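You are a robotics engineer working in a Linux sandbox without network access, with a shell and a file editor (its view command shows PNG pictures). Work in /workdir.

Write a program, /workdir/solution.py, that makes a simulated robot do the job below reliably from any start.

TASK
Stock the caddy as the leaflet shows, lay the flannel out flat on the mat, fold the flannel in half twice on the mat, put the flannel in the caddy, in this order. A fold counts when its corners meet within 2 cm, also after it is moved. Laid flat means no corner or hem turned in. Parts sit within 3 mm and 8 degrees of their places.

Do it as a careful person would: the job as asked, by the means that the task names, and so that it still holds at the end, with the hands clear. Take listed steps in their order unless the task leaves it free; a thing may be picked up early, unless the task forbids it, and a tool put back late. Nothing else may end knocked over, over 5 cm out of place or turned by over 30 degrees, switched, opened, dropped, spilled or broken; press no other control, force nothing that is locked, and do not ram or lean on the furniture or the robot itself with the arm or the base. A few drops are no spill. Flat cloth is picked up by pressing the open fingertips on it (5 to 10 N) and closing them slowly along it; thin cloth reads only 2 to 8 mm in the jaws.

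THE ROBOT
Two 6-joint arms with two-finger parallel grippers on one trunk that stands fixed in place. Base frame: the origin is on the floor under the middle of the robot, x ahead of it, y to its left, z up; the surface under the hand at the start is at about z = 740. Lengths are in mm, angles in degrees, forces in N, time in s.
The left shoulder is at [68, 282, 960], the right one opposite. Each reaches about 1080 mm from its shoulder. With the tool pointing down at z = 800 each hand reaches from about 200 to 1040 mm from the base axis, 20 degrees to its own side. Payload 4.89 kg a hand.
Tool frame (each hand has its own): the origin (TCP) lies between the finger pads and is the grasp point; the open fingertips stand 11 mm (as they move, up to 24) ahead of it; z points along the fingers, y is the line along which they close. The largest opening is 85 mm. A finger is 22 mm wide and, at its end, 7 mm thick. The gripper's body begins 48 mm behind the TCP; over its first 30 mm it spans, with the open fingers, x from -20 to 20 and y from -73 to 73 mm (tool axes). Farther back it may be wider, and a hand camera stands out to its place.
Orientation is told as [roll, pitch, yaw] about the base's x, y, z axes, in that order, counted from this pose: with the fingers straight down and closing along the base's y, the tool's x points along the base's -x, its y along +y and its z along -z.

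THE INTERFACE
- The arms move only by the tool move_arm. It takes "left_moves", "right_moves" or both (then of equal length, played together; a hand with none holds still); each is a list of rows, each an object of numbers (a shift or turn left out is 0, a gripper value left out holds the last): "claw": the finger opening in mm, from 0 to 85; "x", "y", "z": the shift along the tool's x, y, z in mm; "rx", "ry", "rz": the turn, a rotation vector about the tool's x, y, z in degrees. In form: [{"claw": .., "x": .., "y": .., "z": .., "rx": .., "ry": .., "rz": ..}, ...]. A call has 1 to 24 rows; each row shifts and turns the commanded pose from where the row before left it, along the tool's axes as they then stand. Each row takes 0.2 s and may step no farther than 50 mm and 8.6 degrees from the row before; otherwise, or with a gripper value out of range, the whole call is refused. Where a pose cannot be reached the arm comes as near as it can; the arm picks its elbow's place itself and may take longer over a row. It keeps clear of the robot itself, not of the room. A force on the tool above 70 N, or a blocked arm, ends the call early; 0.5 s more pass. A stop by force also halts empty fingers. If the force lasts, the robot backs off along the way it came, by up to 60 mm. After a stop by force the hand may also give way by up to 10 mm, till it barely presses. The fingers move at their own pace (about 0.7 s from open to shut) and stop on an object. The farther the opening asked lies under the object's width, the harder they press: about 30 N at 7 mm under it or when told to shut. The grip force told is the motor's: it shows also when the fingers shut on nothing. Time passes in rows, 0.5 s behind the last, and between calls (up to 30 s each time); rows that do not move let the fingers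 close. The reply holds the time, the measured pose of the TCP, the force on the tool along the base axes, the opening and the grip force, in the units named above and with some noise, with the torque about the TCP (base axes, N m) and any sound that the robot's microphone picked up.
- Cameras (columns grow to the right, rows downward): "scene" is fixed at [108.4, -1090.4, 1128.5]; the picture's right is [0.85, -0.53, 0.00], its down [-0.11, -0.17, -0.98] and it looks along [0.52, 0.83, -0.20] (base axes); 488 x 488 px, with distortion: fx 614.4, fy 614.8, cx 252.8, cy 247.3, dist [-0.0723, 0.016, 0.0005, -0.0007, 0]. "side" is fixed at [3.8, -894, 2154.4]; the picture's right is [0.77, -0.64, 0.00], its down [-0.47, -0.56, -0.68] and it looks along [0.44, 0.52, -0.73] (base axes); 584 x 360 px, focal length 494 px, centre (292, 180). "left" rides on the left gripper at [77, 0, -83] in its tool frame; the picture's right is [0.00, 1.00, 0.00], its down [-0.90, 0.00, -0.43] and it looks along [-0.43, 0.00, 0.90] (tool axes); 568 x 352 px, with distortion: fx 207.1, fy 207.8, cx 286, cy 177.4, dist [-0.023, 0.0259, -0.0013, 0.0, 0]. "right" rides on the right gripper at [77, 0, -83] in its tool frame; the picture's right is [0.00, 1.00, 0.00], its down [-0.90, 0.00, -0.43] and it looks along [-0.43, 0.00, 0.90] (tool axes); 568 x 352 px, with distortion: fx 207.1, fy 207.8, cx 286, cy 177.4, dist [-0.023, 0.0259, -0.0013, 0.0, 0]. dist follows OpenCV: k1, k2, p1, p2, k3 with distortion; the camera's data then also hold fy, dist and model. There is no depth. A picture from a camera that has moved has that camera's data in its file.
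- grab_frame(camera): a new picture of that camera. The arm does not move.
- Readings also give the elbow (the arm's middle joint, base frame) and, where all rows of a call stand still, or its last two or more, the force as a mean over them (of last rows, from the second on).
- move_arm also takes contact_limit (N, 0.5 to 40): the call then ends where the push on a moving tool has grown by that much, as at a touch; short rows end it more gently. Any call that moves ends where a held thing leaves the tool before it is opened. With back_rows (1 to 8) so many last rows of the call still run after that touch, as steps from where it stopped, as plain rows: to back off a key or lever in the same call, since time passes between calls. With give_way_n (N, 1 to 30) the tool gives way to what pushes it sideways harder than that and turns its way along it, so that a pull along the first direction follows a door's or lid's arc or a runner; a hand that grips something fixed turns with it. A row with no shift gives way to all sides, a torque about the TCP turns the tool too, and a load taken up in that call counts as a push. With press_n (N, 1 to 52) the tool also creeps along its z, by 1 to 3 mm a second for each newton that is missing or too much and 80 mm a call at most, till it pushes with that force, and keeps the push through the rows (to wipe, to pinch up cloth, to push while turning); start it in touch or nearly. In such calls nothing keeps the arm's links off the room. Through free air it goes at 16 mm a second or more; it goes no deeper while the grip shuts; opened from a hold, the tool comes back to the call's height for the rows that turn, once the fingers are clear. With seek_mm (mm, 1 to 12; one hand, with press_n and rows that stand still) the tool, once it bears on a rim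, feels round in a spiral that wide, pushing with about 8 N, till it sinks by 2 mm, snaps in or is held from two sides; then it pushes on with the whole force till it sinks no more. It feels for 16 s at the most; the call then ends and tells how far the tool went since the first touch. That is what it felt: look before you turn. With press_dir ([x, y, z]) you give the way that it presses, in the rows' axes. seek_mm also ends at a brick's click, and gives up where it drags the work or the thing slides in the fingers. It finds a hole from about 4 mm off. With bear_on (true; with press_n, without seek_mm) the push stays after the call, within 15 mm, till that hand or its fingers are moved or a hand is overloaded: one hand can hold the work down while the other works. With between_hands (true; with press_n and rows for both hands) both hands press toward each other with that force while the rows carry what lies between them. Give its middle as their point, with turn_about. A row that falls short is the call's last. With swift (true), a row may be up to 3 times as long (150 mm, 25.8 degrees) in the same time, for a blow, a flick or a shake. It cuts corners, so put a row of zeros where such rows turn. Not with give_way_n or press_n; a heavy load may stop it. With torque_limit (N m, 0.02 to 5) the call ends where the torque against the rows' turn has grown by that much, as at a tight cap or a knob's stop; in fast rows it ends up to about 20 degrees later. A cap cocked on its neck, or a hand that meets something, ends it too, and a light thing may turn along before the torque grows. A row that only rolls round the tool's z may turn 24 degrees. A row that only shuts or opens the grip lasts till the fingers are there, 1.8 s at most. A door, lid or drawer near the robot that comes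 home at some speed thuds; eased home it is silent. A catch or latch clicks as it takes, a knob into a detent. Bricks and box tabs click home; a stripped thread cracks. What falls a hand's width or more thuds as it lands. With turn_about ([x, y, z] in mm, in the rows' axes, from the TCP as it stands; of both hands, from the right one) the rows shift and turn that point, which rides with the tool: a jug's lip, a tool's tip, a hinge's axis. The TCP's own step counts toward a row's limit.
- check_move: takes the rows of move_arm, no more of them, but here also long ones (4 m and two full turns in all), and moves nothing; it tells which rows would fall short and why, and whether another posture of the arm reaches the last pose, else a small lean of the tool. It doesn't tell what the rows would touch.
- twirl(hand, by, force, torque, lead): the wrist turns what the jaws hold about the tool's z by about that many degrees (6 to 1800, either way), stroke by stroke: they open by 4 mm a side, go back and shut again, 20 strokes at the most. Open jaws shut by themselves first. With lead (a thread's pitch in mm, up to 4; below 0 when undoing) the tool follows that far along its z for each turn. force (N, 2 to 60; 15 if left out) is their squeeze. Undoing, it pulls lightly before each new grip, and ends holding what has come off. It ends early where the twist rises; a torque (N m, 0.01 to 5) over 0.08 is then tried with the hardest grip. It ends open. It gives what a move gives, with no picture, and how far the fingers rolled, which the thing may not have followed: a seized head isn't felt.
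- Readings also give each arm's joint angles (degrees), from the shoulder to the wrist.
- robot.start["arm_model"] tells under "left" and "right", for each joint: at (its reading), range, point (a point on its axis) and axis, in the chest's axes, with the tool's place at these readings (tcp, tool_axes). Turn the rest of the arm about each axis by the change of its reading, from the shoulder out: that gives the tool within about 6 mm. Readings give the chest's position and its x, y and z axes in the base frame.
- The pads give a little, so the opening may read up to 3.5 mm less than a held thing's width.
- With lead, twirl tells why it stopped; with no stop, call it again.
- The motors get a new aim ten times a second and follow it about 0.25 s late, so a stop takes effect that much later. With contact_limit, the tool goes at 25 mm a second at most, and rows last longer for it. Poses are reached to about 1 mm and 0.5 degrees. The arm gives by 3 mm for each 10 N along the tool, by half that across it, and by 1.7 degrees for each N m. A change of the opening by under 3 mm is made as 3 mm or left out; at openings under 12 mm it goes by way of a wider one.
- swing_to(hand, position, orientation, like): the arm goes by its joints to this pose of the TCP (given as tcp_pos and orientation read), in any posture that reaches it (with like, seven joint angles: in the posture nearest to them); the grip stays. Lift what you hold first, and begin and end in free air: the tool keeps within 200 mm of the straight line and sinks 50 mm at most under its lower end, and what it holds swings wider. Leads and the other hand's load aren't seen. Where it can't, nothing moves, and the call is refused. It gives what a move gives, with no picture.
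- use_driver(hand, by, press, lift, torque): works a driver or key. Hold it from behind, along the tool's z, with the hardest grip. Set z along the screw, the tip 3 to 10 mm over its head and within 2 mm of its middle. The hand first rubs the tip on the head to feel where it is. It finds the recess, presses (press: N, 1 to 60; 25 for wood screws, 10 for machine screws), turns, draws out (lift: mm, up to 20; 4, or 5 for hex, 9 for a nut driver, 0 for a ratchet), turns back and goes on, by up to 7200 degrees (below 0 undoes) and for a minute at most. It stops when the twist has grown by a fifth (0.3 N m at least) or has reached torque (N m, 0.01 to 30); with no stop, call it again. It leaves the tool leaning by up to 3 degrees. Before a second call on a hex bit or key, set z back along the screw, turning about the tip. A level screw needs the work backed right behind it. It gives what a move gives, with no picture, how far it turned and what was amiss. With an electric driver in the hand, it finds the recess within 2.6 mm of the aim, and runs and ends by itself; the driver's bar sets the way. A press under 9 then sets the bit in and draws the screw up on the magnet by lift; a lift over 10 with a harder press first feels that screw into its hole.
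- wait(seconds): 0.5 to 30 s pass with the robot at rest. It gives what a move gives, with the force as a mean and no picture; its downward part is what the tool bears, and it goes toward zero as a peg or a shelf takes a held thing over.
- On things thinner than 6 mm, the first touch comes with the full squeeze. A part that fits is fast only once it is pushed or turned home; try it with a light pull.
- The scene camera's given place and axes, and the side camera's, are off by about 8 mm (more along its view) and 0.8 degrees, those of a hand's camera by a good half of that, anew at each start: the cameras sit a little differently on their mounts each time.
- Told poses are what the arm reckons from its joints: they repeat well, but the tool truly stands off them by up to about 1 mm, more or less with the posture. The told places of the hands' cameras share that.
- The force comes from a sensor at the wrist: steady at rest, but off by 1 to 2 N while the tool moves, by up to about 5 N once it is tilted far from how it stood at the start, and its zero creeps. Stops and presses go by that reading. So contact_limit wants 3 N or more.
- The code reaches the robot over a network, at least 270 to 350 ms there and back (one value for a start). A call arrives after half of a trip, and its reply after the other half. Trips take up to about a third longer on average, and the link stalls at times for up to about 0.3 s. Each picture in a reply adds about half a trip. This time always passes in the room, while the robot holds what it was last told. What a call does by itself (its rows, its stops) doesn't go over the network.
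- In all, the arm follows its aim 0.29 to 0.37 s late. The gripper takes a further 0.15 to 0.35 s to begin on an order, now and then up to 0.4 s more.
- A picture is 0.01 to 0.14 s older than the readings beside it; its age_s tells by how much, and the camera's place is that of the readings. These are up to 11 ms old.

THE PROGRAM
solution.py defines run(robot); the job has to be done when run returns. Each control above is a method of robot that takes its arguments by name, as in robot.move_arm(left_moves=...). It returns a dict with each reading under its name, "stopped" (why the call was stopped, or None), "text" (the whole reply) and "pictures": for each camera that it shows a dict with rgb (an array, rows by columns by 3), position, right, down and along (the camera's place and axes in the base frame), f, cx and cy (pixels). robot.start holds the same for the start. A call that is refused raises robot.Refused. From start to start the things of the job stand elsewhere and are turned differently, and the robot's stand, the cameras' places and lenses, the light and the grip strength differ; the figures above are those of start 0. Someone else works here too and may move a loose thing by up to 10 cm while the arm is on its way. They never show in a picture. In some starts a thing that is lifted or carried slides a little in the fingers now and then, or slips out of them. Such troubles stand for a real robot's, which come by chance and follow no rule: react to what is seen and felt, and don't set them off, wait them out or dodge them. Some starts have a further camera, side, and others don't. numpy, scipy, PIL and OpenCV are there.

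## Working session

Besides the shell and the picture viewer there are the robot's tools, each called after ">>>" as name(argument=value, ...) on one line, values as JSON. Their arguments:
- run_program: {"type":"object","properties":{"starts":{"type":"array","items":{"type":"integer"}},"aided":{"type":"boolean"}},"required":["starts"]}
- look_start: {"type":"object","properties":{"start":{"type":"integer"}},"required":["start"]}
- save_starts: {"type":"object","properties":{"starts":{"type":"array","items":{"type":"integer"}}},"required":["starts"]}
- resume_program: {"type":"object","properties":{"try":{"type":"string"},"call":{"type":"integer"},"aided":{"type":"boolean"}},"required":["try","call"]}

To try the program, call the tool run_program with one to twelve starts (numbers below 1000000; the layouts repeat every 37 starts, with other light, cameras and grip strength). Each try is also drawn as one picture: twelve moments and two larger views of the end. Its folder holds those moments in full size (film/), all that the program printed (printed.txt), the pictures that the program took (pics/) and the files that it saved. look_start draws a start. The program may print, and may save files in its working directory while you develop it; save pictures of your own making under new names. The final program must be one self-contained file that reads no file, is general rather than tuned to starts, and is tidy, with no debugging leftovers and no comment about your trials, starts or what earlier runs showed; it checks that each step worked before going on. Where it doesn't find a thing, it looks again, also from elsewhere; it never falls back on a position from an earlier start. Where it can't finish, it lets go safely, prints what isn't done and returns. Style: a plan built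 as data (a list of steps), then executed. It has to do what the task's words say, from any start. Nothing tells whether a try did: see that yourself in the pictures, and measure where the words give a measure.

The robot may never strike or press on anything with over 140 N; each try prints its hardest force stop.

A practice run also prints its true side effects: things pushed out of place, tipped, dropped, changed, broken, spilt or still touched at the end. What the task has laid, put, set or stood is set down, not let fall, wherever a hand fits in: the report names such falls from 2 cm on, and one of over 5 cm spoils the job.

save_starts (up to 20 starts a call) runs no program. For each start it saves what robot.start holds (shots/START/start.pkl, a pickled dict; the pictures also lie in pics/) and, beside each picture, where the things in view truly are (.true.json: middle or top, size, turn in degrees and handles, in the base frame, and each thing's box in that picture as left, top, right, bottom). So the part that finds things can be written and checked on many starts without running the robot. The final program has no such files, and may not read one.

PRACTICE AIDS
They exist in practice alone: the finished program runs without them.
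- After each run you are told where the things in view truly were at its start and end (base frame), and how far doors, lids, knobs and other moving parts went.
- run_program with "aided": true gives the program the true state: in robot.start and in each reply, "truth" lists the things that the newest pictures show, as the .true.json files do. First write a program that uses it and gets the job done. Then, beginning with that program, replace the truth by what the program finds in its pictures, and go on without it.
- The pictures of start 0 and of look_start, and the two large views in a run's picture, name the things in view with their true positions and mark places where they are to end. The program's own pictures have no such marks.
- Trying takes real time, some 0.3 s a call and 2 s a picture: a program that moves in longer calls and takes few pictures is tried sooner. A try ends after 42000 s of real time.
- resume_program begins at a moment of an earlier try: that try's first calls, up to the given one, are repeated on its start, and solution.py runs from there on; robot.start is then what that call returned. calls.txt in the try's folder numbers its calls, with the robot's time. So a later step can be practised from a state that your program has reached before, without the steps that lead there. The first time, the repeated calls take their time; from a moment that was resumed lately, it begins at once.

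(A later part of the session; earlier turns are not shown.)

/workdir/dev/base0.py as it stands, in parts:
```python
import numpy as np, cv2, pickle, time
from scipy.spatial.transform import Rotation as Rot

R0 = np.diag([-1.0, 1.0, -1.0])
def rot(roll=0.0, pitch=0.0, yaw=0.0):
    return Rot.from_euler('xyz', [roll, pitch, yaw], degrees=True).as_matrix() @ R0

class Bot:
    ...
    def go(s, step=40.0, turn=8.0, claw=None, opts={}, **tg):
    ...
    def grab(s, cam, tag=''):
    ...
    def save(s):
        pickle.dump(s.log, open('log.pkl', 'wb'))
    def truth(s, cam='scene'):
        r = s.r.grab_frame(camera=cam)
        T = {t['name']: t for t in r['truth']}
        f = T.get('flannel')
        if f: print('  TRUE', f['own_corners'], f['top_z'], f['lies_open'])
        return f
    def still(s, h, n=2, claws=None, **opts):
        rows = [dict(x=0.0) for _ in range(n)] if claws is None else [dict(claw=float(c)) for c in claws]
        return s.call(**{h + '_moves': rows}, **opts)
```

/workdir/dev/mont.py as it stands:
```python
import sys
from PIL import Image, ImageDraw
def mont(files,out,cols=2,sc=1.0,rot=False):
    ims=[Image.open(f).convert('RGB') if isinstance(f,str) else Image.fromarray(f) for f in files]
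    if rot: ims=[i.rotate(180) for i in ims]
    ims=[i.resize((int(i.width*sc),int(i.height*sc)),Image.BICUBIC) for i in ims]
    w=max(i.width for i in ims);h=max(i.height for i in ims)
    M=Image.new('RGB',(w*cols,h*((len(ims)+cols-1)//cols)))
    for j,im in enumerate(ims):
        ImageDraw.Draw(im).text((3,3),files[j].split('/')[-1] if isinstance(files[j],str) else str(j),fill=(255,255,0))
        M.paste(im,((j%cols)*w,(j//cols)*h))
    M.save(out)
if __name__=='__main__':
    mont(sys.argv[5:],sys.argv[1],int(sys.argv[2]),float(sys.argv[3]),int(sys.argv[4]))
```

```bash
cd /workdir; python3 dev/mont.py v/a.png 4 0.85 1 $(for s in 0 4 5 10; do P=runs/005_start$s/pics; ls $P/*left.png | sed -n 2,3p; ls $P/*right.png | sed -n 2,3p; done)
```

```text
(no output)
```

View /workdir/v/a.png

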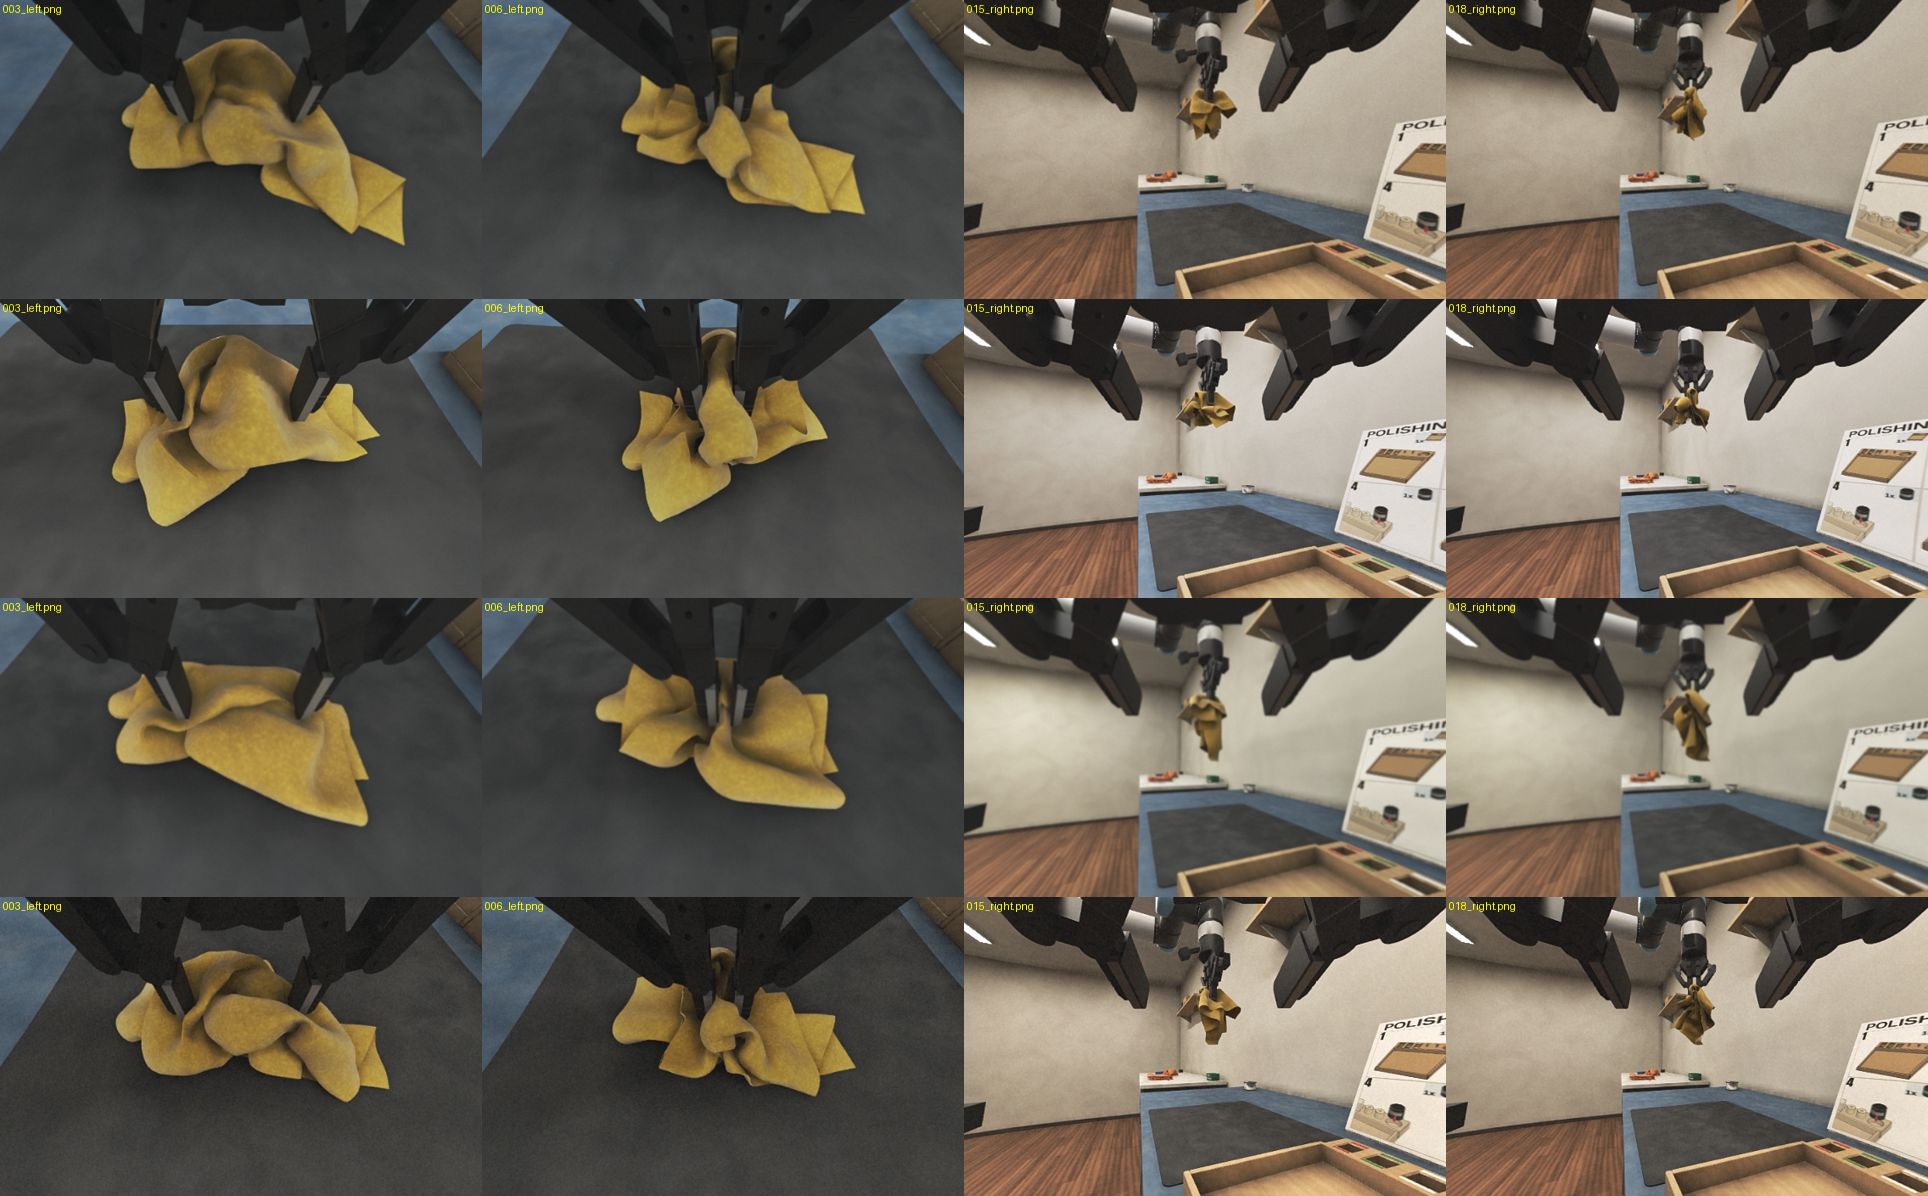

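```bash
cd /workdir; cat > dev/cam.py <<'EOF'
import numpy as np, cv2
def project(p, P):
    P=np.asarray(P,float); d=P-np.asarray(p['position'])
    z=d@np.asarray(p['along']); x=d@np.asarray(p['right'])/z; y=d@np.asarray(p['down'])/z
    k1,k2,p1,p2,k3=p.get('dist',[0]*5)
    r2=x*x+y*y; g=1+k1*r2+k2*r2**2+k3*r2**3
    u=x*g+2*p1*x*y+p2*(r2+2*x*x); v=y*g+p1*(r2+2*y*y)+2*p2*x*y
    return np.stack([p['f']*u+p['cx'],p.get('fy',p['f'])*v+p['cy']],-1)
def topview(p,c,half,z,s=1.0):
    n=int(2*half*s); i,j=np.mgrid[:n,:n]
    P=np.stack([c[0]+half-i/s,c[1]+half-j/s,np.full(i.shape,z)],-1)
    uv=project(p,P).astype(np.float32)
    return cv2.remap(p['rgb'],uv[...,0],uv[...,1],cv2.INTER_CUBIC)
EOF
cd dev; python3 -c "
import pickle,json,numpy as np,cv2
from cam import *; from mont import mont
L=[]
for i in range(24):
    d=pickle.load(open(f'../shots/{i}/start.pkl','rb'));p=d['pictures']['left']
    f=[t for t in json.load(open(f'../shots/{i}/pics/000_left.true.json'))['things'] if t['name']=='flannel'][0]
    c=f['centre'];im=topview(p,c,150,748,1.0).copy()
    for k,q in enumerate(f['own_corners']):
        u=(int(c[1]+150-q[1]),int(c[0]+150-q[0])); cv2.circle(im,u,3,(255,0,0),-1); cv2.putText(im,f'{k}:{q[2]-742:.0f}',u,0,0.4,(0,255,255))
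    L.append(im)
mont(L,'../v/a.png',6)
"
```

```text
(no output)
```

View /workdir/v/a.png

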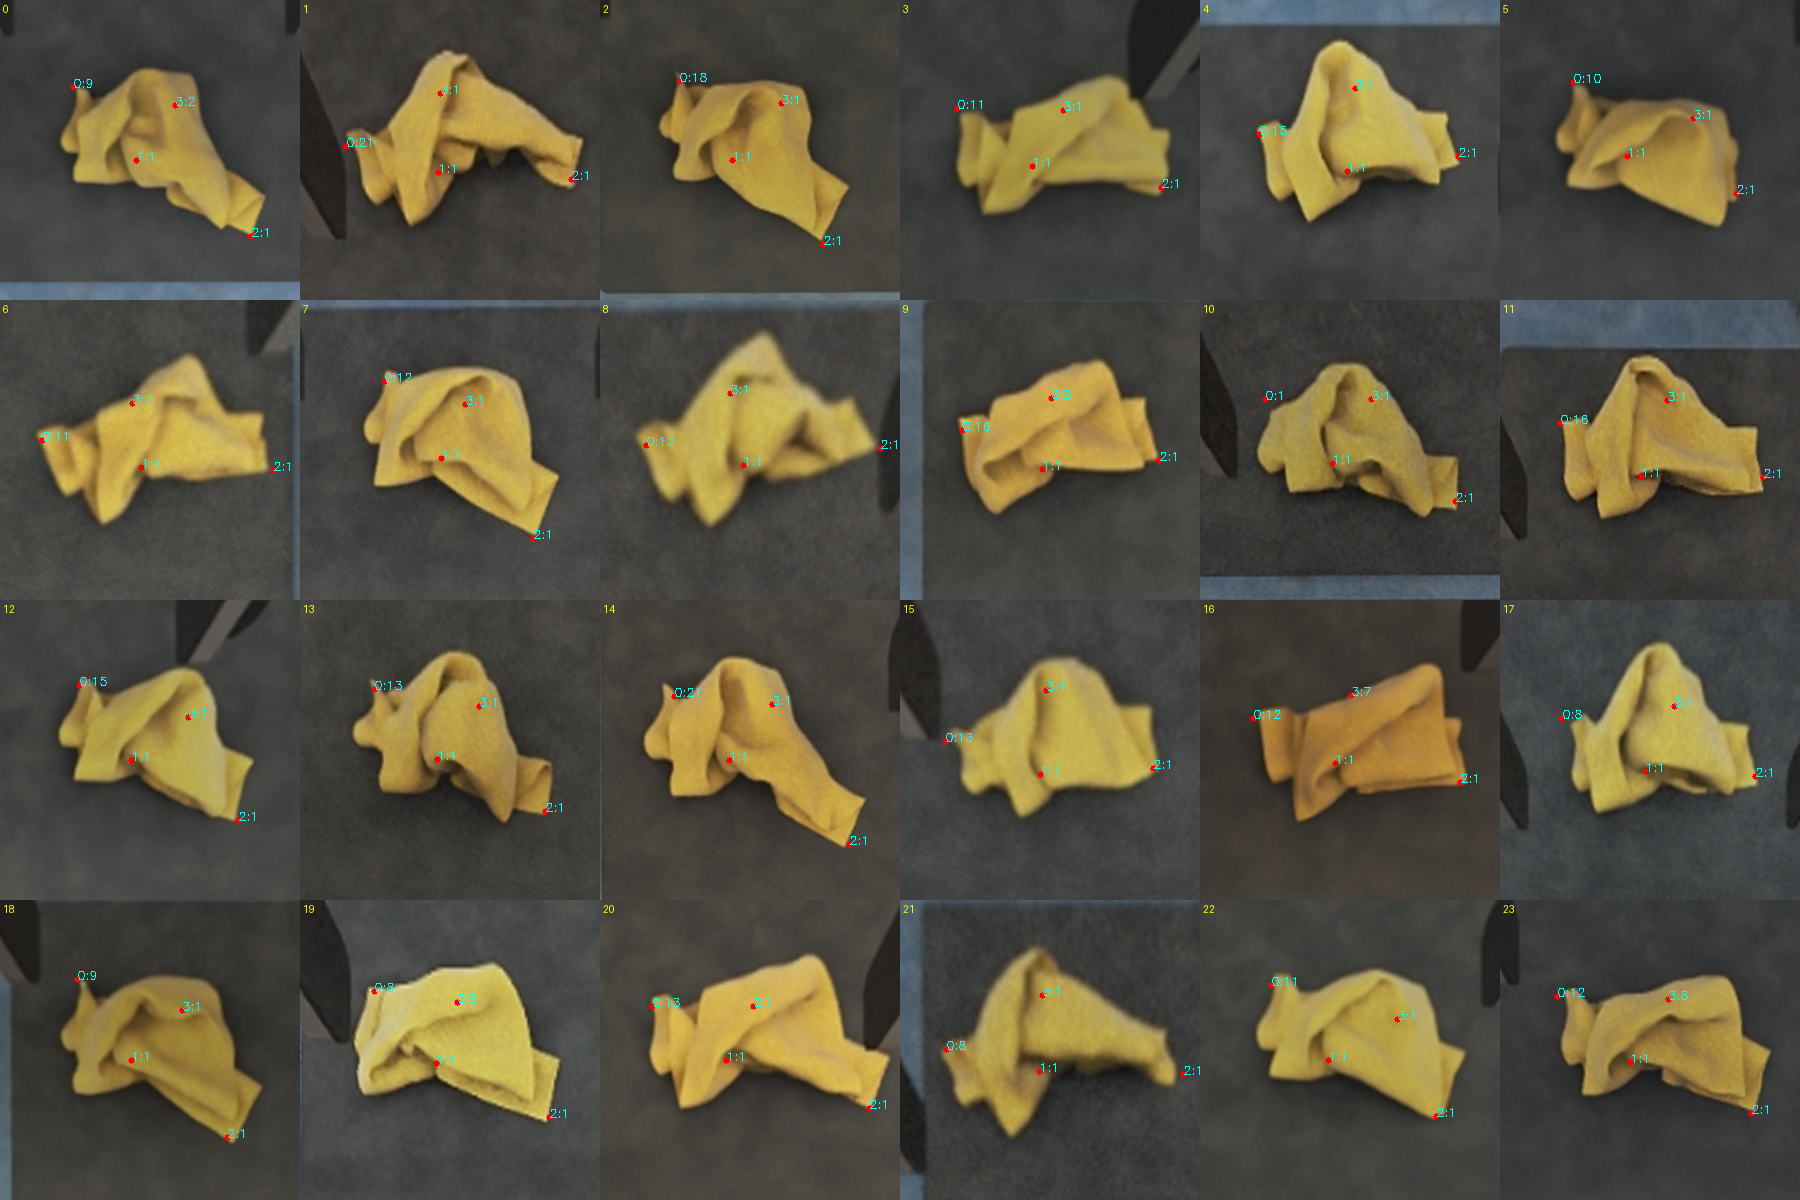

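```bash
cd /workdir; which gcc cc g++ clang tcc rustc go; python3 -c "import numba" ; python3 - <<'EOF'
import re
s=open('dev/base0.py').read()
s=s.replace("import numpy as np, cv2, pickle, time","import numpy as np, cv2, pickle, time\n_LOG=open('log.txt','w')\ndef log(*a):\n    print(*a,file=_LOG); _LOG.flush()")
s=s.replace("print('  ","log('  ")
open('dev/base0.py','w').write(s)
import pickle
ids={}
for i in range(27):
    d=pickle.load(open(f'shots/{i}/start.pkl','rb')); ids[tuple(round(v/3) for v in d['left_tcp_pos'][:2])]=i
L=[list(pickle.load(open(f'shots/{i}/start.pkl','rb'))['left_tcp_pos']) for i in range(27)]
open('dev/base0.py','a').write(f"""
_STARTS=np.array({L})
def which(robot):
    return int(np.argmin(np.linalg.norm(_STARTS-robot.start['left_tcp_pos'],axis=1)))
""")
EOF
cat dev/base0.py > solution.py; cat >> solution.py <<'EOF'

def run(robot):
    b = Bot(robot); k = which(robot)
    T = {t['name']: t for t in robot.start['truth']}
    f = T['flannel']
    ci, inn, yaw, w = {0: (2, (12, 0), 70, 60), 14: (2, (22, 2), 60, 70), 2: (0, (-10, -3), 0, 36), 5: (0, (-12, -3), 0, 36), 10: (2, (16, 8), 85, 60), 11: (0, (-10, -8), 0, 40), 20: (0, (-10, -8), 0, 40), 22: (2, (20, -3), 65, 70)}[k]
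    p = np.array(f['own_corners'][ci])[:2] + inn
    R = rot(0, 0, yaw)
    b.go(left=([p[0], p[1], 830], R), claw=dict(left=w))
    b.go(left=([p[0], p[1], 772], R), step=25); b.grab('left')
    b.still('left', claws=[w] * 4 + list(np.arange(w - 8, 0, -8)) + [0], press_n=7); b.grab('left')
    b.go(left=([p[0], p[1], 900], R), step=30)
    if b.last['left_opening'] < 0.5: b.grab('left'); return
    b.go(left=([750, 250, 1220], rot(0, 0, 0)), right=([600, 0, 950], rot(0, -100, 60)), step=40); b.grab('right'); b.truth()
    b.go(left=([750, 250, 1220], rot(0, 0, 90)), step=30); b.grab('right'); b.truth()
    m = np.array(T['mat']['top']) if 'mat' in T else np.array([783, 305, 742])
    b.go(left=([m[0] + 100, m[1] + 120, 1170], rot(0, -20, 45)), right=([500, -200, 1000], rot(0, -60, 40)), step=40)
    b.go(left=([m[0] - 150, m[1] - 150, 775], rot(0, 0, 45)), step=30); b.truth(); b.grab('left')
    b.still('left', claws=[30])
    b.go(left=([m[0] + 20, m[1], 1000], rot(0, 0, 0)), step=40); b.truth('left')
    b.save()
EOF
```

```text
which: no gcc in (/usr/local/sbin:/usr/local/bin:/usr/sbin:/usr/bin:/sbin:/bin)
which: no cc in (/usr/local/sbin:/usr/local/bin:/usr/sbin:/usr/bin:/sbin:/bin)
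which: no g++ in (/usr/local/sbin:/usr/local/bin:/usr/sbin:/usr/bin:/sbin:/bin)
which: no clang in (/usr/local/sbin:/usr/local/bin:/usr/sbin:/usr/bin:/sbin:/bin)
which: no tcc in (/usr/local/sbin:/usr/local/bin:/usr/sbin:/usr/bin:/sbin:/bin)
which: no rustc in (/usr/local/sbin:/usr/local/bin:/usr/sbin:/usr/bin:/sbin:/bin)
which: no go in (/usr/local/sbin:/usr/local/bin:/usr/sbin:/usr/bin:/sbin:/bin)
Traceback (most recent call last):
  File "<string>", line 1, in <module>
    import numba
ModuleNotFoundError: No module named 'numba'
```

>>> run_program(starts=[0,14,2,5,10,11,20,22], aided=true)

```text
start 0: the program ran to its end; ended at 39 s after 19 calls; force stops 0; side effects: none; picture: runs/006_start0/film.png
truly, at the start (base frame, mm): red compound stick middle [948.0, -148.0, 771.0], turned -65.0 degrees; green compound stick middle [664.0, -268.0, 771.0], turned -72.0 degrees; white compound stick middle [961.0, -320.0, 771.0], turned -30.0 degrees; felt drum middle [656.0, -342.0, 754.0], turned 177.0 degrees; felt drum middle [773.0, -389.0, 754.0], turned -153.0 degrees; polish pot middle [752.0, -249.0, 764.0], turned 49.0 degrees; flannel middle [728.0, 316.0, 763.0], its own corners [[791.0, 393.0, 751.0], [718.0, 330.0, 743.0], [642.0, 215.0, 743.0], [773.0, 291.0, 744.0]], 18% lying open; mat top [783.0, 305.0, 742.0], turned -90.0 degrees; caddy top [731.0, -40.0, 746.0], turned -90.0 degrees; polishing caddy middle [763.0, -40.0, 764.0], turned -90.0 degrees
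truly, at the end (base frame, mm): red compound stick middle [948.0, -148.0, 771.0], turned -65.0 degrees; green compound stick middle [664.0, -268.0, 771.0], turned -72.0 degrees; white compound stick middle [961.0, -320.0, 771.0], turned -30.0 degrees; felt drum middle [656.0, -342.0, 754.0], turned 177.0 degrees; felt drum middle [773.0, -389.0, 754.0], turned -153.0 degrees; polish pot middle [752.0, -249.0, 764.0], turned 49.0 degrees; flannel middle [777.0, 309.0, 752.0], its own corners [[889.0, 491.0, 743.0], [784.0, 348.0, 746.0], [621.0, 163.0, 743.0], [840.0, 298.0, 743.0]], 39% lying open; mat top [783.0, 305.0, 742.0], turned -90.0 degrees; caddy top [731.0, -40.0, 746.0], turned -90.0 degrees; polishing caddy middle [763.0, -40.0, 764.0], turned -90.0 degrees

start 14: the program ran to its end; ended at 42 s after 19 calls; force stops 0; side effects: none; picture: runs/006_start14/film.png
truly, at the start (base frame, mm): red compound stick middle [765.0, -190.0, 771.0], turned 119.0 degrees; green compound stick middle [936.0, -215.0, 771.0], turned 173.0 degrees; white compound stick middle [850.0, -142.0, 771.0], turned -179.0 degrees; felt drum middle [709.0, -111.0, 754.0], turned -52.0 degrees; felt drum middle [964.0, 49.0, 754.0], turned -66.0 degrees; polish pot middle [636.0, -166.0, 764.0], turned -57.0 degrees; flannel middle [760.0, 459.0, 763.0], its own corners [[814.0, 535.0, 763.0], [750.0, 480.0, 743.0], [666.0, 360.0, 743.0], [806.0, 437.0, 743.0]], 19% lying open; mat top [783.0, 405.0, 742.0], turned -90.0 degrees; caddy top [731.0, 60.0, 746.0], turned -90.0 degrees; polishing caddy middle [763.0, 60.0, 764.0], turned -90.0 degrees
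truly, at the end (base frame, mm): red compound stick middle [765.0, -190.0, 771.0], turned 119.0 degrees; green compound stick middle [936.0, -215.0, 771.0], turned 173.0 degrees; white compound stick middle [850.0, -142.0, 771.0], turned -179.0 degrees; felt drum middle [709.0, -111.0, 754.0], turned -52.0 degrees; felt drum middle [964.0, 49.0, 754.0], turned -66.0 degrees; polish pot middle [636.0, -166.0, 764.0], turned -57.0 degrees; flannel middle [748.0, 398.0, 754.0], its own corners [[802.0, 506.0, 743.0], [807.0, 455.0, 743.0], [610.0, 279.0, 744.0], [823.0, 360.0, 743.0]], 33% lying open; mat top [783.0, 405.0, 742.0], turned -90.0 degrees; caddy top [731.0, 60.0, 746.0], turned -90.0 degrees; polishing caddy middle [763.0, 60.0, 764.0], turned -90.0 degrees

start 2: the program ran to its end; ended at 34 s after 19 calls; force stops 0; side effects: none; picture: runs/006_start2/film.png
truly, at the start (base frame, mm): red compound stick middle [1005.0, -307.0, 771.0], turned -59.0 degrees; green compound stick middle [734.0, -372.0, 771.0], turned 17.0 degrees; white compound stick middle [723.0, -256.0, 771.0], turned 129.0 degrees; felt drum middle [756.0, -195.0, 754.0], turned 131.0 degrees; felt drum middle [864.0, -253.0, 754.0], turned -73.0 degrees; polish pot middle [860.0, -198.0, 764.0], turned 66.0 degrees; flannel middle [741.0, 347.0, 764.0], its own corners [[810.0, 418.0, 760.0], [731.0, 365.0, 743.0], [647.0, 274.0, 743.0], [788.0, 316.0, 743.0]], 18% lying open; mat top [783.0, 305.0, 742.0], turned -90.0 degrees; caddy top [731.0, -40.0, 746.0], turned -90.0 degrees
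truly, at the end (base frame, mm): red compound stick middle [1005.0, -307.0, 771.0], turned -59.0 degrees; green compound stick middle [734.0, -372.0, 771.0], turned 17.0 degrees; white compound stick middle [723.0, -256.0, 771.0], turned 129.0 degrees; felt drum middle [756.0, -195.0, 754.0], turned 131.0 degrees; felt drum middle [864.0, -253.0, 754.0], turned -73.0 degrees; polish pot middle [860.0, -198.0, 764.0], turned 66.0 degrees; flannel middle [749.0, 239.0, 752.0], its own corners [[595.0, 113.0, 779.0], [718.0, 264.0, 743.0], [898.0, 381.0, 743.0], [841.0, 284.0, 765.0]], 39% lying open; mat top [783.0, 305.0, 742.0], turned -90.0 degrees; caddy top [731.0, -40.0, 746.0], turned -90.0 degrees; polishing caddy middle [763.0, -40.0, 764.0], turned -90.0 degrees

start 5: the program ran to its end; ended at 32 s after 19 calls; force stops 0; side effects: none; picture: runs/006_start5/film.png
truly, at the start (base frame, mm): red compound stick middle [929.0, -338.0, 771.0], turned -156.0 degrees; green compound stick middle [868.0, -216.0, 771.0], turned -56.0 degrees; white compound stick middle [985.0, -230.0, 771.0], turned -13.0 degrees; felt drum middle [805.0, -299.0, 754.0], turned -82.0 degrees; felt drum middle [948.0, -98.0, 754.0], turned -110.0 degrees; polish pot middle [752.0, -233.0, 764.0], turned -27.0 degrees; flannel middle [751.0, 295.0, 764.0], its own corners [[819.0, 372.0, 752.0], [745.0, 318.0, 743.0], [708.0, 209.0, 743.0], [783.0, 252.0, 743.0]], 16% lying open; caddy top [731.0, -40.0, 746.0], turned -90.0 degrees; polishing caddy middle [763.0, -40.0, 764.0], turned -90.0 degrees
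truly, at the end (base frame, mm): red compound stick middle [929.0, -338.0, 771.0], turned -156.0 degrees; green compound stick middle [868.0, -216.0, 771.0], turned -56.0 degrees; white compound stick middle [985.0, -230.0, 771.0], turned -13.0 degrees; felt drum middle [805.0, -299.0, 754.0], turned -82.0 degrees; felt drum middle [948.0, -98.0, 754.0], turned -110.0 degrees; polish pot middle [752.0, -233.0, 764.0], turned -27.0 degrees; flannel middle [712.0, 289.0, 750.0], its own corners [[623.0, 114.0, 743.0], [776.0, 347.0, 748.0], [807.0, 436.0, 743.0], [810.0, 259.0, 761.0]], 40% lying open; mat top [783.0, 305.0, 742.0], turned -90.0 degrees; caddy top [731.0, -40.0, 746.0], turned -90.0 degrees; polishing caddy middle [763.0, -40.0, 764.0], turned -90.0 degrees

start 10: the program ran to its end; ended at 34 s after 19 calls; force stops 0; side effects: none; picture: runs/006_start10/film.png
truly, at the start (base frame, mm): red compound stick middle [631.0, -331.0, 771.0], turned 86.0 degrees; green compound stick middle [890.0, -193.0, 771.0], turned 121.0 degrees; white compound stick middle [874.0, -315.0, 771.0], turned 121.0 degrees; felt drum middle [639.0, -286.0, 754.0], turned -7.0 degrees; felt drum middle [740.0, -253.0, 754.0], turned -66.0 degrees; polish pot middle [623.0, -213.0, 764.0], turned 167.0 degrees; flannel middle [712.0, 326.0, 766.0], its own corners [[763.0, 411.0, 743.0], [699.0, 344.0, 743.0], [661.0, 221.0, 743.0], [763.0, 305.0, 743.0]], 18% lying open; mat top [783.0, 305.0, 742.0], turned -90.0 degrees; caddy top [731.0, -40.0, 746.0], turned -90.0 degrees; polishing caddy middle [763.0, -40.0, 764.0], turned -90.0 degrees
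truly, at the end (base frame, mm): red compound stick middle [631.0, -331.0, 771.0], turned 86.0 degrees; green compound stick middle [890.0, -193.0, 771.0], turned 121.0 degrees; white compound stick middle [874.0, -315.0, 771.0], turned 121.0 degrees; felt drum middle [639.0, -286.0, 754.0], turned -7.0 degrees; felt drum middle [740.0, -253.0, 754.0], turned -66.0 degrees; polish pot middle [623.0, -213.0, 764.0], turned 167.0 degrees; flannel middle [745.0, 304.0, 753.0], its own corners [[822.0, 451.0, 746.0], [773.0, 359.0, 750.0], [625.0, 150.0, 767.0], [806.0, 280.0, 743.0]], 34% lying open; mat top [783.0, 305.0, 742.0], turned -90.0 degrees; caddy top [731.0, -40.0, 746.0], turned -90.0 degrees; polishing caddy middle [763.0, -40.0, 764.0], turned -90.0 degrees

start 11: the program ran to its end; ended at 16 s after 7 calls; force stops 0; side effects: none; picture: runs/006_start11/film.png
truly, at the start (base frame, mm): red compound stick middle [872.0, -336.0, 771.0], turned 83.0 degrees; green compound stick middle [913.0, -287.0, 771.0], turned 98.0 degrees; white compound stick middle [638.0, -380.0, 771.0], turned -164.0 degrees; felt drum middle [742.0, -302.0, 754.0], turned 103.0 degrees; felt drum middle [666.0, -318.0, 754.0], turned -74.0 degrees; polish pot middle [933.0, -433.0, 764.0], turned 95.0 degrees; flannel middle [850.0, 244.0, 763.0], its own corners [[877.0, 334.0, 758.0], [824.0, 253.0, 743.0], [823.0, 131.0, 743.0], [900.0, 227.0, 743.0]], 18% lying open; mat top [783.0, 205.0, 742.0], turned -90.0 degrees; caddy top [731.0, -140.0, 746.0], turned -90.0 degrees; polishing caddy middle [763.0, -140.0, 764.0], turned -90.0 degrees
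truly, at the end (base frame, mm): red compound stick middle [872.0, -336.0, 771.0], turned 83.0 degrees; green compound stick middle [913.0, -287.0, 771.0], turned 98.0 degrees; white compound stick middle [638.0, -380.0, 771.0], turned -164.0 degrees; felt drum middle [742.0, -302.0, 754.0], turned 103.0 degrees; felt drum middle [666.0, -318.0, 754.0], turned -74.0 degrees; polish pot middle [933.0, -433.0, 764.0], turned 95.0 degrees; flannel middle [849.0, 246.0, 761.0], its own corners [[867.0, 351.0, 743.0], [824.0, 253.0, 743.0], [822.0, 132.0, 743.0], [900.0, 227.0, 743.0]], 19% lying open; mat top [783.0, 205.0, 742.0], turned -90.0 degrees; caddy top [731.0, -140.0, 746.0], turned -90.0 degrees; polishing caddy middle [763.0, -140.0, 764.0], turned -90.0 degrees

start 20: the program ran to its end; ended at 36 s after 19 calls; force stops 0; side effects: none; picture: runs/006_start20/film.png
truly, at the start (base frame, mm): red compound stick middle [789.0, -297.0, 771.0], turned 78.0 degrees; green compound stick middle [650.0, -383.0, 771.0], turned 150.0 degrees; white compound stick middle [828.0, -352.0, 771.0], turned -36.0 degrees; felt drum middle [799.0, -447.0, 754.0], turned -85.0 degrees; felt drum middle [868.0, -289.0, 754.0], turned -11.0 degrees; polish pot middle [944.0, -417.0, 764.0], turned 130.0 degrees; flannel middle [751.0, 234.0, 762.0], its own corners [[795.0, 332.0, 755.0], [741.0, 258.0, 743.0], [693.0, 115.0, 743.0], [795.0, 231.0, 743.0]], 19% lying open; mat top [783.0, 205.0, 742.0], turned -90.0 degrees; caddy top [731.0, -140.0, 746.0], turned -90.0 degrees
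truly, at the end (base frame, mm): red compound stick middle [789.0, -297.0, 771.0], turned 78.0 degrees; green compound stick middle [650.0, -383.0, 771.0], turned 150.0 degrees; white compound stick middle [828.0, -352.0, 771.0], turned -36.0 degrees; felt drum middle [799.0, -447.0, 754.0], turned -85.0 degrees; felt drum middle [868.0, -289.0, 754.0], turned -11.0 degrees; polish pot middle [944.0, -417.0, 764.0], turned 130.0 degrees; flannel middle [756.0, 172.0, 754.0], its own corners [[624.0, 36.0, 773.0], [761.0, 236.0, 770.0], [911.0, 313.0, 743.0], [723.0, 228.0, 743.0]], 35% lying open; mat top [783.0, 205.0, 742.0], turned -90.0 degrees; caddy top [731.0, -140.0, 746.0], turned -90.0 degrees; polishing caddy middle [763.0, -140.0, 764.0], turned -90.0 degrees

start 22: the program ran to its end; ended at 44 s after 19 calls; force stops 0; side effects: none; picture: runs/006_start22/film.png
truly, at the start (base frame, mm): red compound stick middle [874.0, -180.0, 771.0], turned -31.0 degrees; green compound stick middle [812.0, -205.0, 771.0], turned 54.0 degrees; white compound stick middle [932.0, -219.0, 771.0], turned 63.0 degrees; felt drum middle [717.0, -195.0, 754.0], turned 131.0 degrees; felt drum middle [781.0, -280.0, 754.0], turned 156.0 degrees; polish pot middle [929.0, -160.0, 764.0], turned -155.0 degrees; flannel middle [753.0, 362.0, 762.0], its own corners [[818.0, 441.0, 753.0], [743.0, 384.0, 743.0], [687.0, 276.0, 743.0], [784.0, 315.0, 743.0]], 18% lying open; mat top [783.0, 355.0, 742.0], turned -90.0 degrees; caddy top [731.0, 10.0, 746.0], turned -90.0 degrees
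truly, at the end (base frame, mm): red compound stick middle [874.0, -180.0, 771.0], turned -31.0 degrees; green compound stick middle [812.0, -205.0, 771.0], turned 54.0 degrees; white compound stick middle [932.0, -219.0, 771.0], turned 63.0 degrees; felt drum middle [717.0, -195.0, 754.0], turned 131.0 degrees; felt drum middle [781.0, -280.0, 754.0], turned 156.0 degrees; polish pot middle [929.0, -160.0, 764.0], turned -155.0 degrees; flannel middle [735.0, 323.0, 752.0], its own corners [[845.0, 472.0, 743.0], [837.0, 376.0, 745.0], [625.0, 211.0, 743.0], [743.0, 257.0, 743.0]], 37% lying open; mat top [783.0, 355.0, 742.0], turned -90.0 degrees; caddy top [731.0, 10.0, 746.0], turned -90.0 degrees; polishing caddy middle [763.0, 10.0, 764.0], turned -90.0 degrees
```

```bash
cd /workdir; for d in $(ls -d runs/006*); do echo $d; cat $d/log.txt | grep -v grab | sed -n '3,4p;/TRUE/p'| cut -c1-170; tail -n 3 $d/log.txt | grep " t " | cut -c1-30; done
```

```text
runs/006_start0
  t 14.4 wall 81.9 None [] ('l', [654.6, 215.1, 766.0], [-0.2, -0.1, 70.0], [0.2, -1.6, 6.1], 3.6, 5.7)
  t 16.9 wall 18.8 None [] ('l', [653.7, 214.9, 896.8], [-0.1, -0.1, 70.0], [-0.6, -0.6, -0.9], 3.6, 5.5)
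  TRUE [[778.0, 305.0, 809.0], [755.0, 283.0, 923.0], [752.0, 252.0, 1196.0], [739.0, 208.0, 982.0]] 1212.0 0.09
  TRUE [[706.0, 289.0, 807.0], [717.0, 262.0, 925.0], [749.0, 250.0, 1198.0], [792.0, 234.0, 982.0]] 1213.0 0.09
  TRUE [[889.0, 491.0, 743.0], [784.0, 347.0, 746.0], [633.0, 157.0, 753.0], [840.0, 298.0, 743.0]] 782.0 0.39
  TRUE [[889.0, 491.0, 743.0], [784.0, 348.0, 746.0], [621.0, 163.0, 743.0], [840.0, 298.0, 743.0]] 782.0 0.39
  t 35.9 wall 11.5 None [] ('l
  t 38.5 wall 4.8 None [] ('l'
runs/006_start10
  t 9.6 wall 40.3 None [] ('l', [679.2, 229.0, 768.0], [-0.6, -0.1, 84.8], [5.0, 0.7, 7.3], 8.1, 16.3)
  t 12.0 wall 20.5 None [] ('l', [676.1, 228.8, 896.0], [0.6, 0.1, 84.8], [-0.4, -0.3, -0.9], 3.7, 5.4)
  TRUE [[797.0, 312.0, 835.0], [758.0, 277.0, 931.0], [746.0, 252.0, 1203.0], [740.0, 217.0, 1016.0]] 1215.0 0.09
  TRUE [[687.0, 295.0, 833.0], [719.0, 259.0, 931.0], [749.0, 244.0, 1204.0], [781.0, 234.0, 1017.0]] 1214.0 0.09
  TRUE [[822.0, 451.0, 746.0], [773.0, 359.0, 750.0], [628.0, 152.0, 760.0], [806.0, 280.0, 743.0]] 780.0 0.34
  TRUE [[822.0, 451.0, 746.0], [773.0, 359.0, 750.0], [625.0, 150.0, 767.0], [806.0, 280.0, 743.0]] 780.0 0.34
  t 30.9 wall 10.6 None [] ('l
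  t 33.5 wall 5.4 None [] ('l'
runs/006_start11
  t 13.0 wall 62.5 None [] ('l', [868.0, 324.7, 768.1], [-0.3, 0.0, 0.0], [-1.6, -3.2, 7.0], 0.0, 11.0)
  t 15.4 wall 10.8 None [] ('l', [865.6, 326.4, 895.9], [0.1, -0.1, 0.1], [-0.3, -0.1, -0.5], 0.0, 11.1)
  t 15.4 wall 10.8 None [] ('l
runs/006_start14
  t 16.8 wall 94.1 None [] ('l', [688.7, 362.4, 766.8], [-0.1, -0.1, 59.8], [-1.9, 0.2, 6.2], 5.5, 4.6)
  t 19.3 wall 22.5 None [] ('l', [687.7, 362.4, 896.3], [0.3, -0.1, 60.2], [-0.1, -0.1, -1.2], 5.2, 3.8)
  TRUE [[750.0, 314.0, 845.0], [775.0, 248.0, 931.0], [741.0, 253.0, 1197.0], [750.0, 204.0, 1033.0]] 1219.0 0.08
  TRUE [[694.0, 241.0, 841.0], [749.0, 273.0, 928.0], [748.0, 240.0, 1196.0], [793.0, 251.0, 1027.0]] 1217.0 0.08
  TRUE [[802.0, 505.0, 744.0], [807.0, 455.0, 743.0], [625.0, 251.0, 751.0], [823.0, 360.0, 743.0]] 781.0 0.33
  TRUE [[802.0, 506.0, 743.0], [807.0, 455.0, 743.0], [610.0, 279.0, 744.0], [823.0, 360.0, 743.0]] 780.0 0.33
  t 39.1 wall 11.8 None [] ('l
  t 41.7 wall 10.5 None [] ('l
runs/006_start2
  t 8.1 wall 46.6 None [] ('l', [801.0, 413.6, 768.7], [0.2, -0.1, -0.3], [0.8, -3.7, 6.3], 6.3, 11.6)
  t 10.6 wall 18.9 None [] ('l', [798.1, 416.2, 896.5], [0.1, -0.1, 0.2], [0.8, -0.2, -0.8], 1.7, 23.8)
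  TRUE [[760.0, 250.0, 1223.0], [728.0, 260.0, 1015.0], [778.0, 226.0, 836.0], [801.0, 256.0, 955.0]] 1231.0 0.1
  TRUE [[751.0, 257.0, 1223.0], [737.0, 228.0, 1016.0], [770.0, 274.0, 835.0], [749.0, 302.0, 955.0]] 1231.0 0.1
  TRUE [[639.0, 159.0, 779.0], [718.0, 264.0, 743.0], [897.0, 381.0, 744.0], [838.0, 286.0, 767.0]] 790.0 0.37
  TRUE [[595.0, 113.0, 779.0], [718.0, 264.0, 743.0], [898.0, 381.0, 743.0], [841.0, 284.0, 765.0]] 779.0 0.39
  t 30.6 wall 13.3 None [] ('l
  t 33.1 wall 9.7 None [] ('l'
runs/006_start20
  t 9.1 wall 40.3 None [] ('l', [785.9, 323.1, 768.1], [-0.4, 0.1, 0.1], [0.5, -3.2, 7.2], 1.6, 28.5)
  t 11.7 wall 17.2 None [] ('l', [784.3, 324.0, 896.7], [0.3, 0.1, 0.1], [-0.8, -0.2, -1.2], 1.6, 28.7)
  TRUE [[754.0, 250.0, 1201.0], [744.0, 252.0, 920.0], [771.0, 189.0, 794.0], [695.0, 316.0, 946.0]] 1221.0 0.08
  TRUE [[750.0, 255.0, 1202.0], [744.0, 252.0, 922.0], [815.0, 280.0, 795.0], [708.0, 173.0, 946.0]] 1221.0 0.09
  TRUE [[636.0, 59.0, 757.0], [761.0, 235.0, 770.0], [913.0, 313.0, 743.0], [723.0, 228.0, 743.0]] 780.0 0.34
  TRUE [[624.0, 36.0, 773.0], [761.0, 236.0, 770.0], [911.0, 313.0, 743.0], [723.0, 228.0, 743.0]] 779.0 0.35
  t 32.3 wall 14.7 None [] ('l
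  t 35.0 wall 7.3 None [] ('l'
runs/006_start22
  t 17.0 wall 101.0 None [] ('l', [709.1, 273.4, 768.1], [-0.5, -0.6, 64.8], [1.1, -0.5, 8.1], 8.0, 8.4)
  t 19.5 wall 20.5 None [] ('l', [706.2, 273.7, 896.6], [0.3, 0.1, 64.8], [-0.7, -0.2, -0.8], 6.8, 4.3)
  TRUE [[835.0, 252.0, 904.0], [762.0, 216.0, 926.0], [750.0, 258.0, 1187.0], [739.0, 240.0, 1109.0]] 1224.0 0.09
  TRUE [[743.0, 323.0, 894.0], [793.0, 249.0, 925.0], [744.0, 247.0, 1187.0], [758.0, 235.0, 1103.0]] 1223.0 0.09
  TRUE [[846.0, 471.0, 743.0], [837.0, 376.0, 745.0], [624.0, 211.0, 746.0], [743.0, 257.0, 743.0]] 781.0 0.35
  TRUE [[845.0, 472.0, 743.0], [837.0, 376.0, 745.0], [625.0, 211.0, 743.0], [743.0, 257.0, 743.0]] 772.0 0.37
  t 40.9 wall 21.4 None [] ('l
  t 43.5 wall 11.1 None [] ('l
runs/006_start5
  t 7.7 wall 40.1 None [] ('l', [807.5, 367.5, 767.9], [-0.4, 0.2, -0.1], [-2.5, -4.2, 8.7], 1.9, 20.4)
  t 10.1 wall 20.3 None [] ('l', [806.5, 369.8, 896.0], [0.6, -0.2, 0.3], [1.4, 0.1, -0.1], 1.9, 20.6)
  TRUE [[760.0, 250.0, 1204.0], [722.0, 292.0, 927.0], [677.0, 253.0, 800.0], [708.0, 274.0, 951.0]] 1222.0 0.08
  TRUE [[750.0, 258.0, 1203.0], [712.0, 249.0, 926.0], [724.0, 189.0, 797.0], [714.0, 224.0, 946.0]] 1221.0 0.08
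  TRUE [[638.0, 159.0, 758.0], [775.0, 349.0, 748.0], [807.0, 436.0, 743.0], [810.0, 259.0, 760.0]] 777.0 0.39
  TRUE [[623.0, 114.0, 743.0], [776.0, 347.0, 748.0], [807.0, 436.0, 743.0], [810.0, 259.0, 761.0]] 777.0 0.4
  t 28.9 wall 14.4 None [] ('l
  t 31.4 wall 8.6 None [] ('l'
```

```bash
cd /workdir; python3 dev/mont.py v/a.png 4 0.85 1 $(for s in 0 14 2 5 10 20 22; do P=runs/006_start$s/pics; ls $P/*left.png | sed -n 3p; ls $P/*right.png | sed -n 2,3p; ls $P/*left.png | tail -n 1; done)
```

```text
(no output)
```

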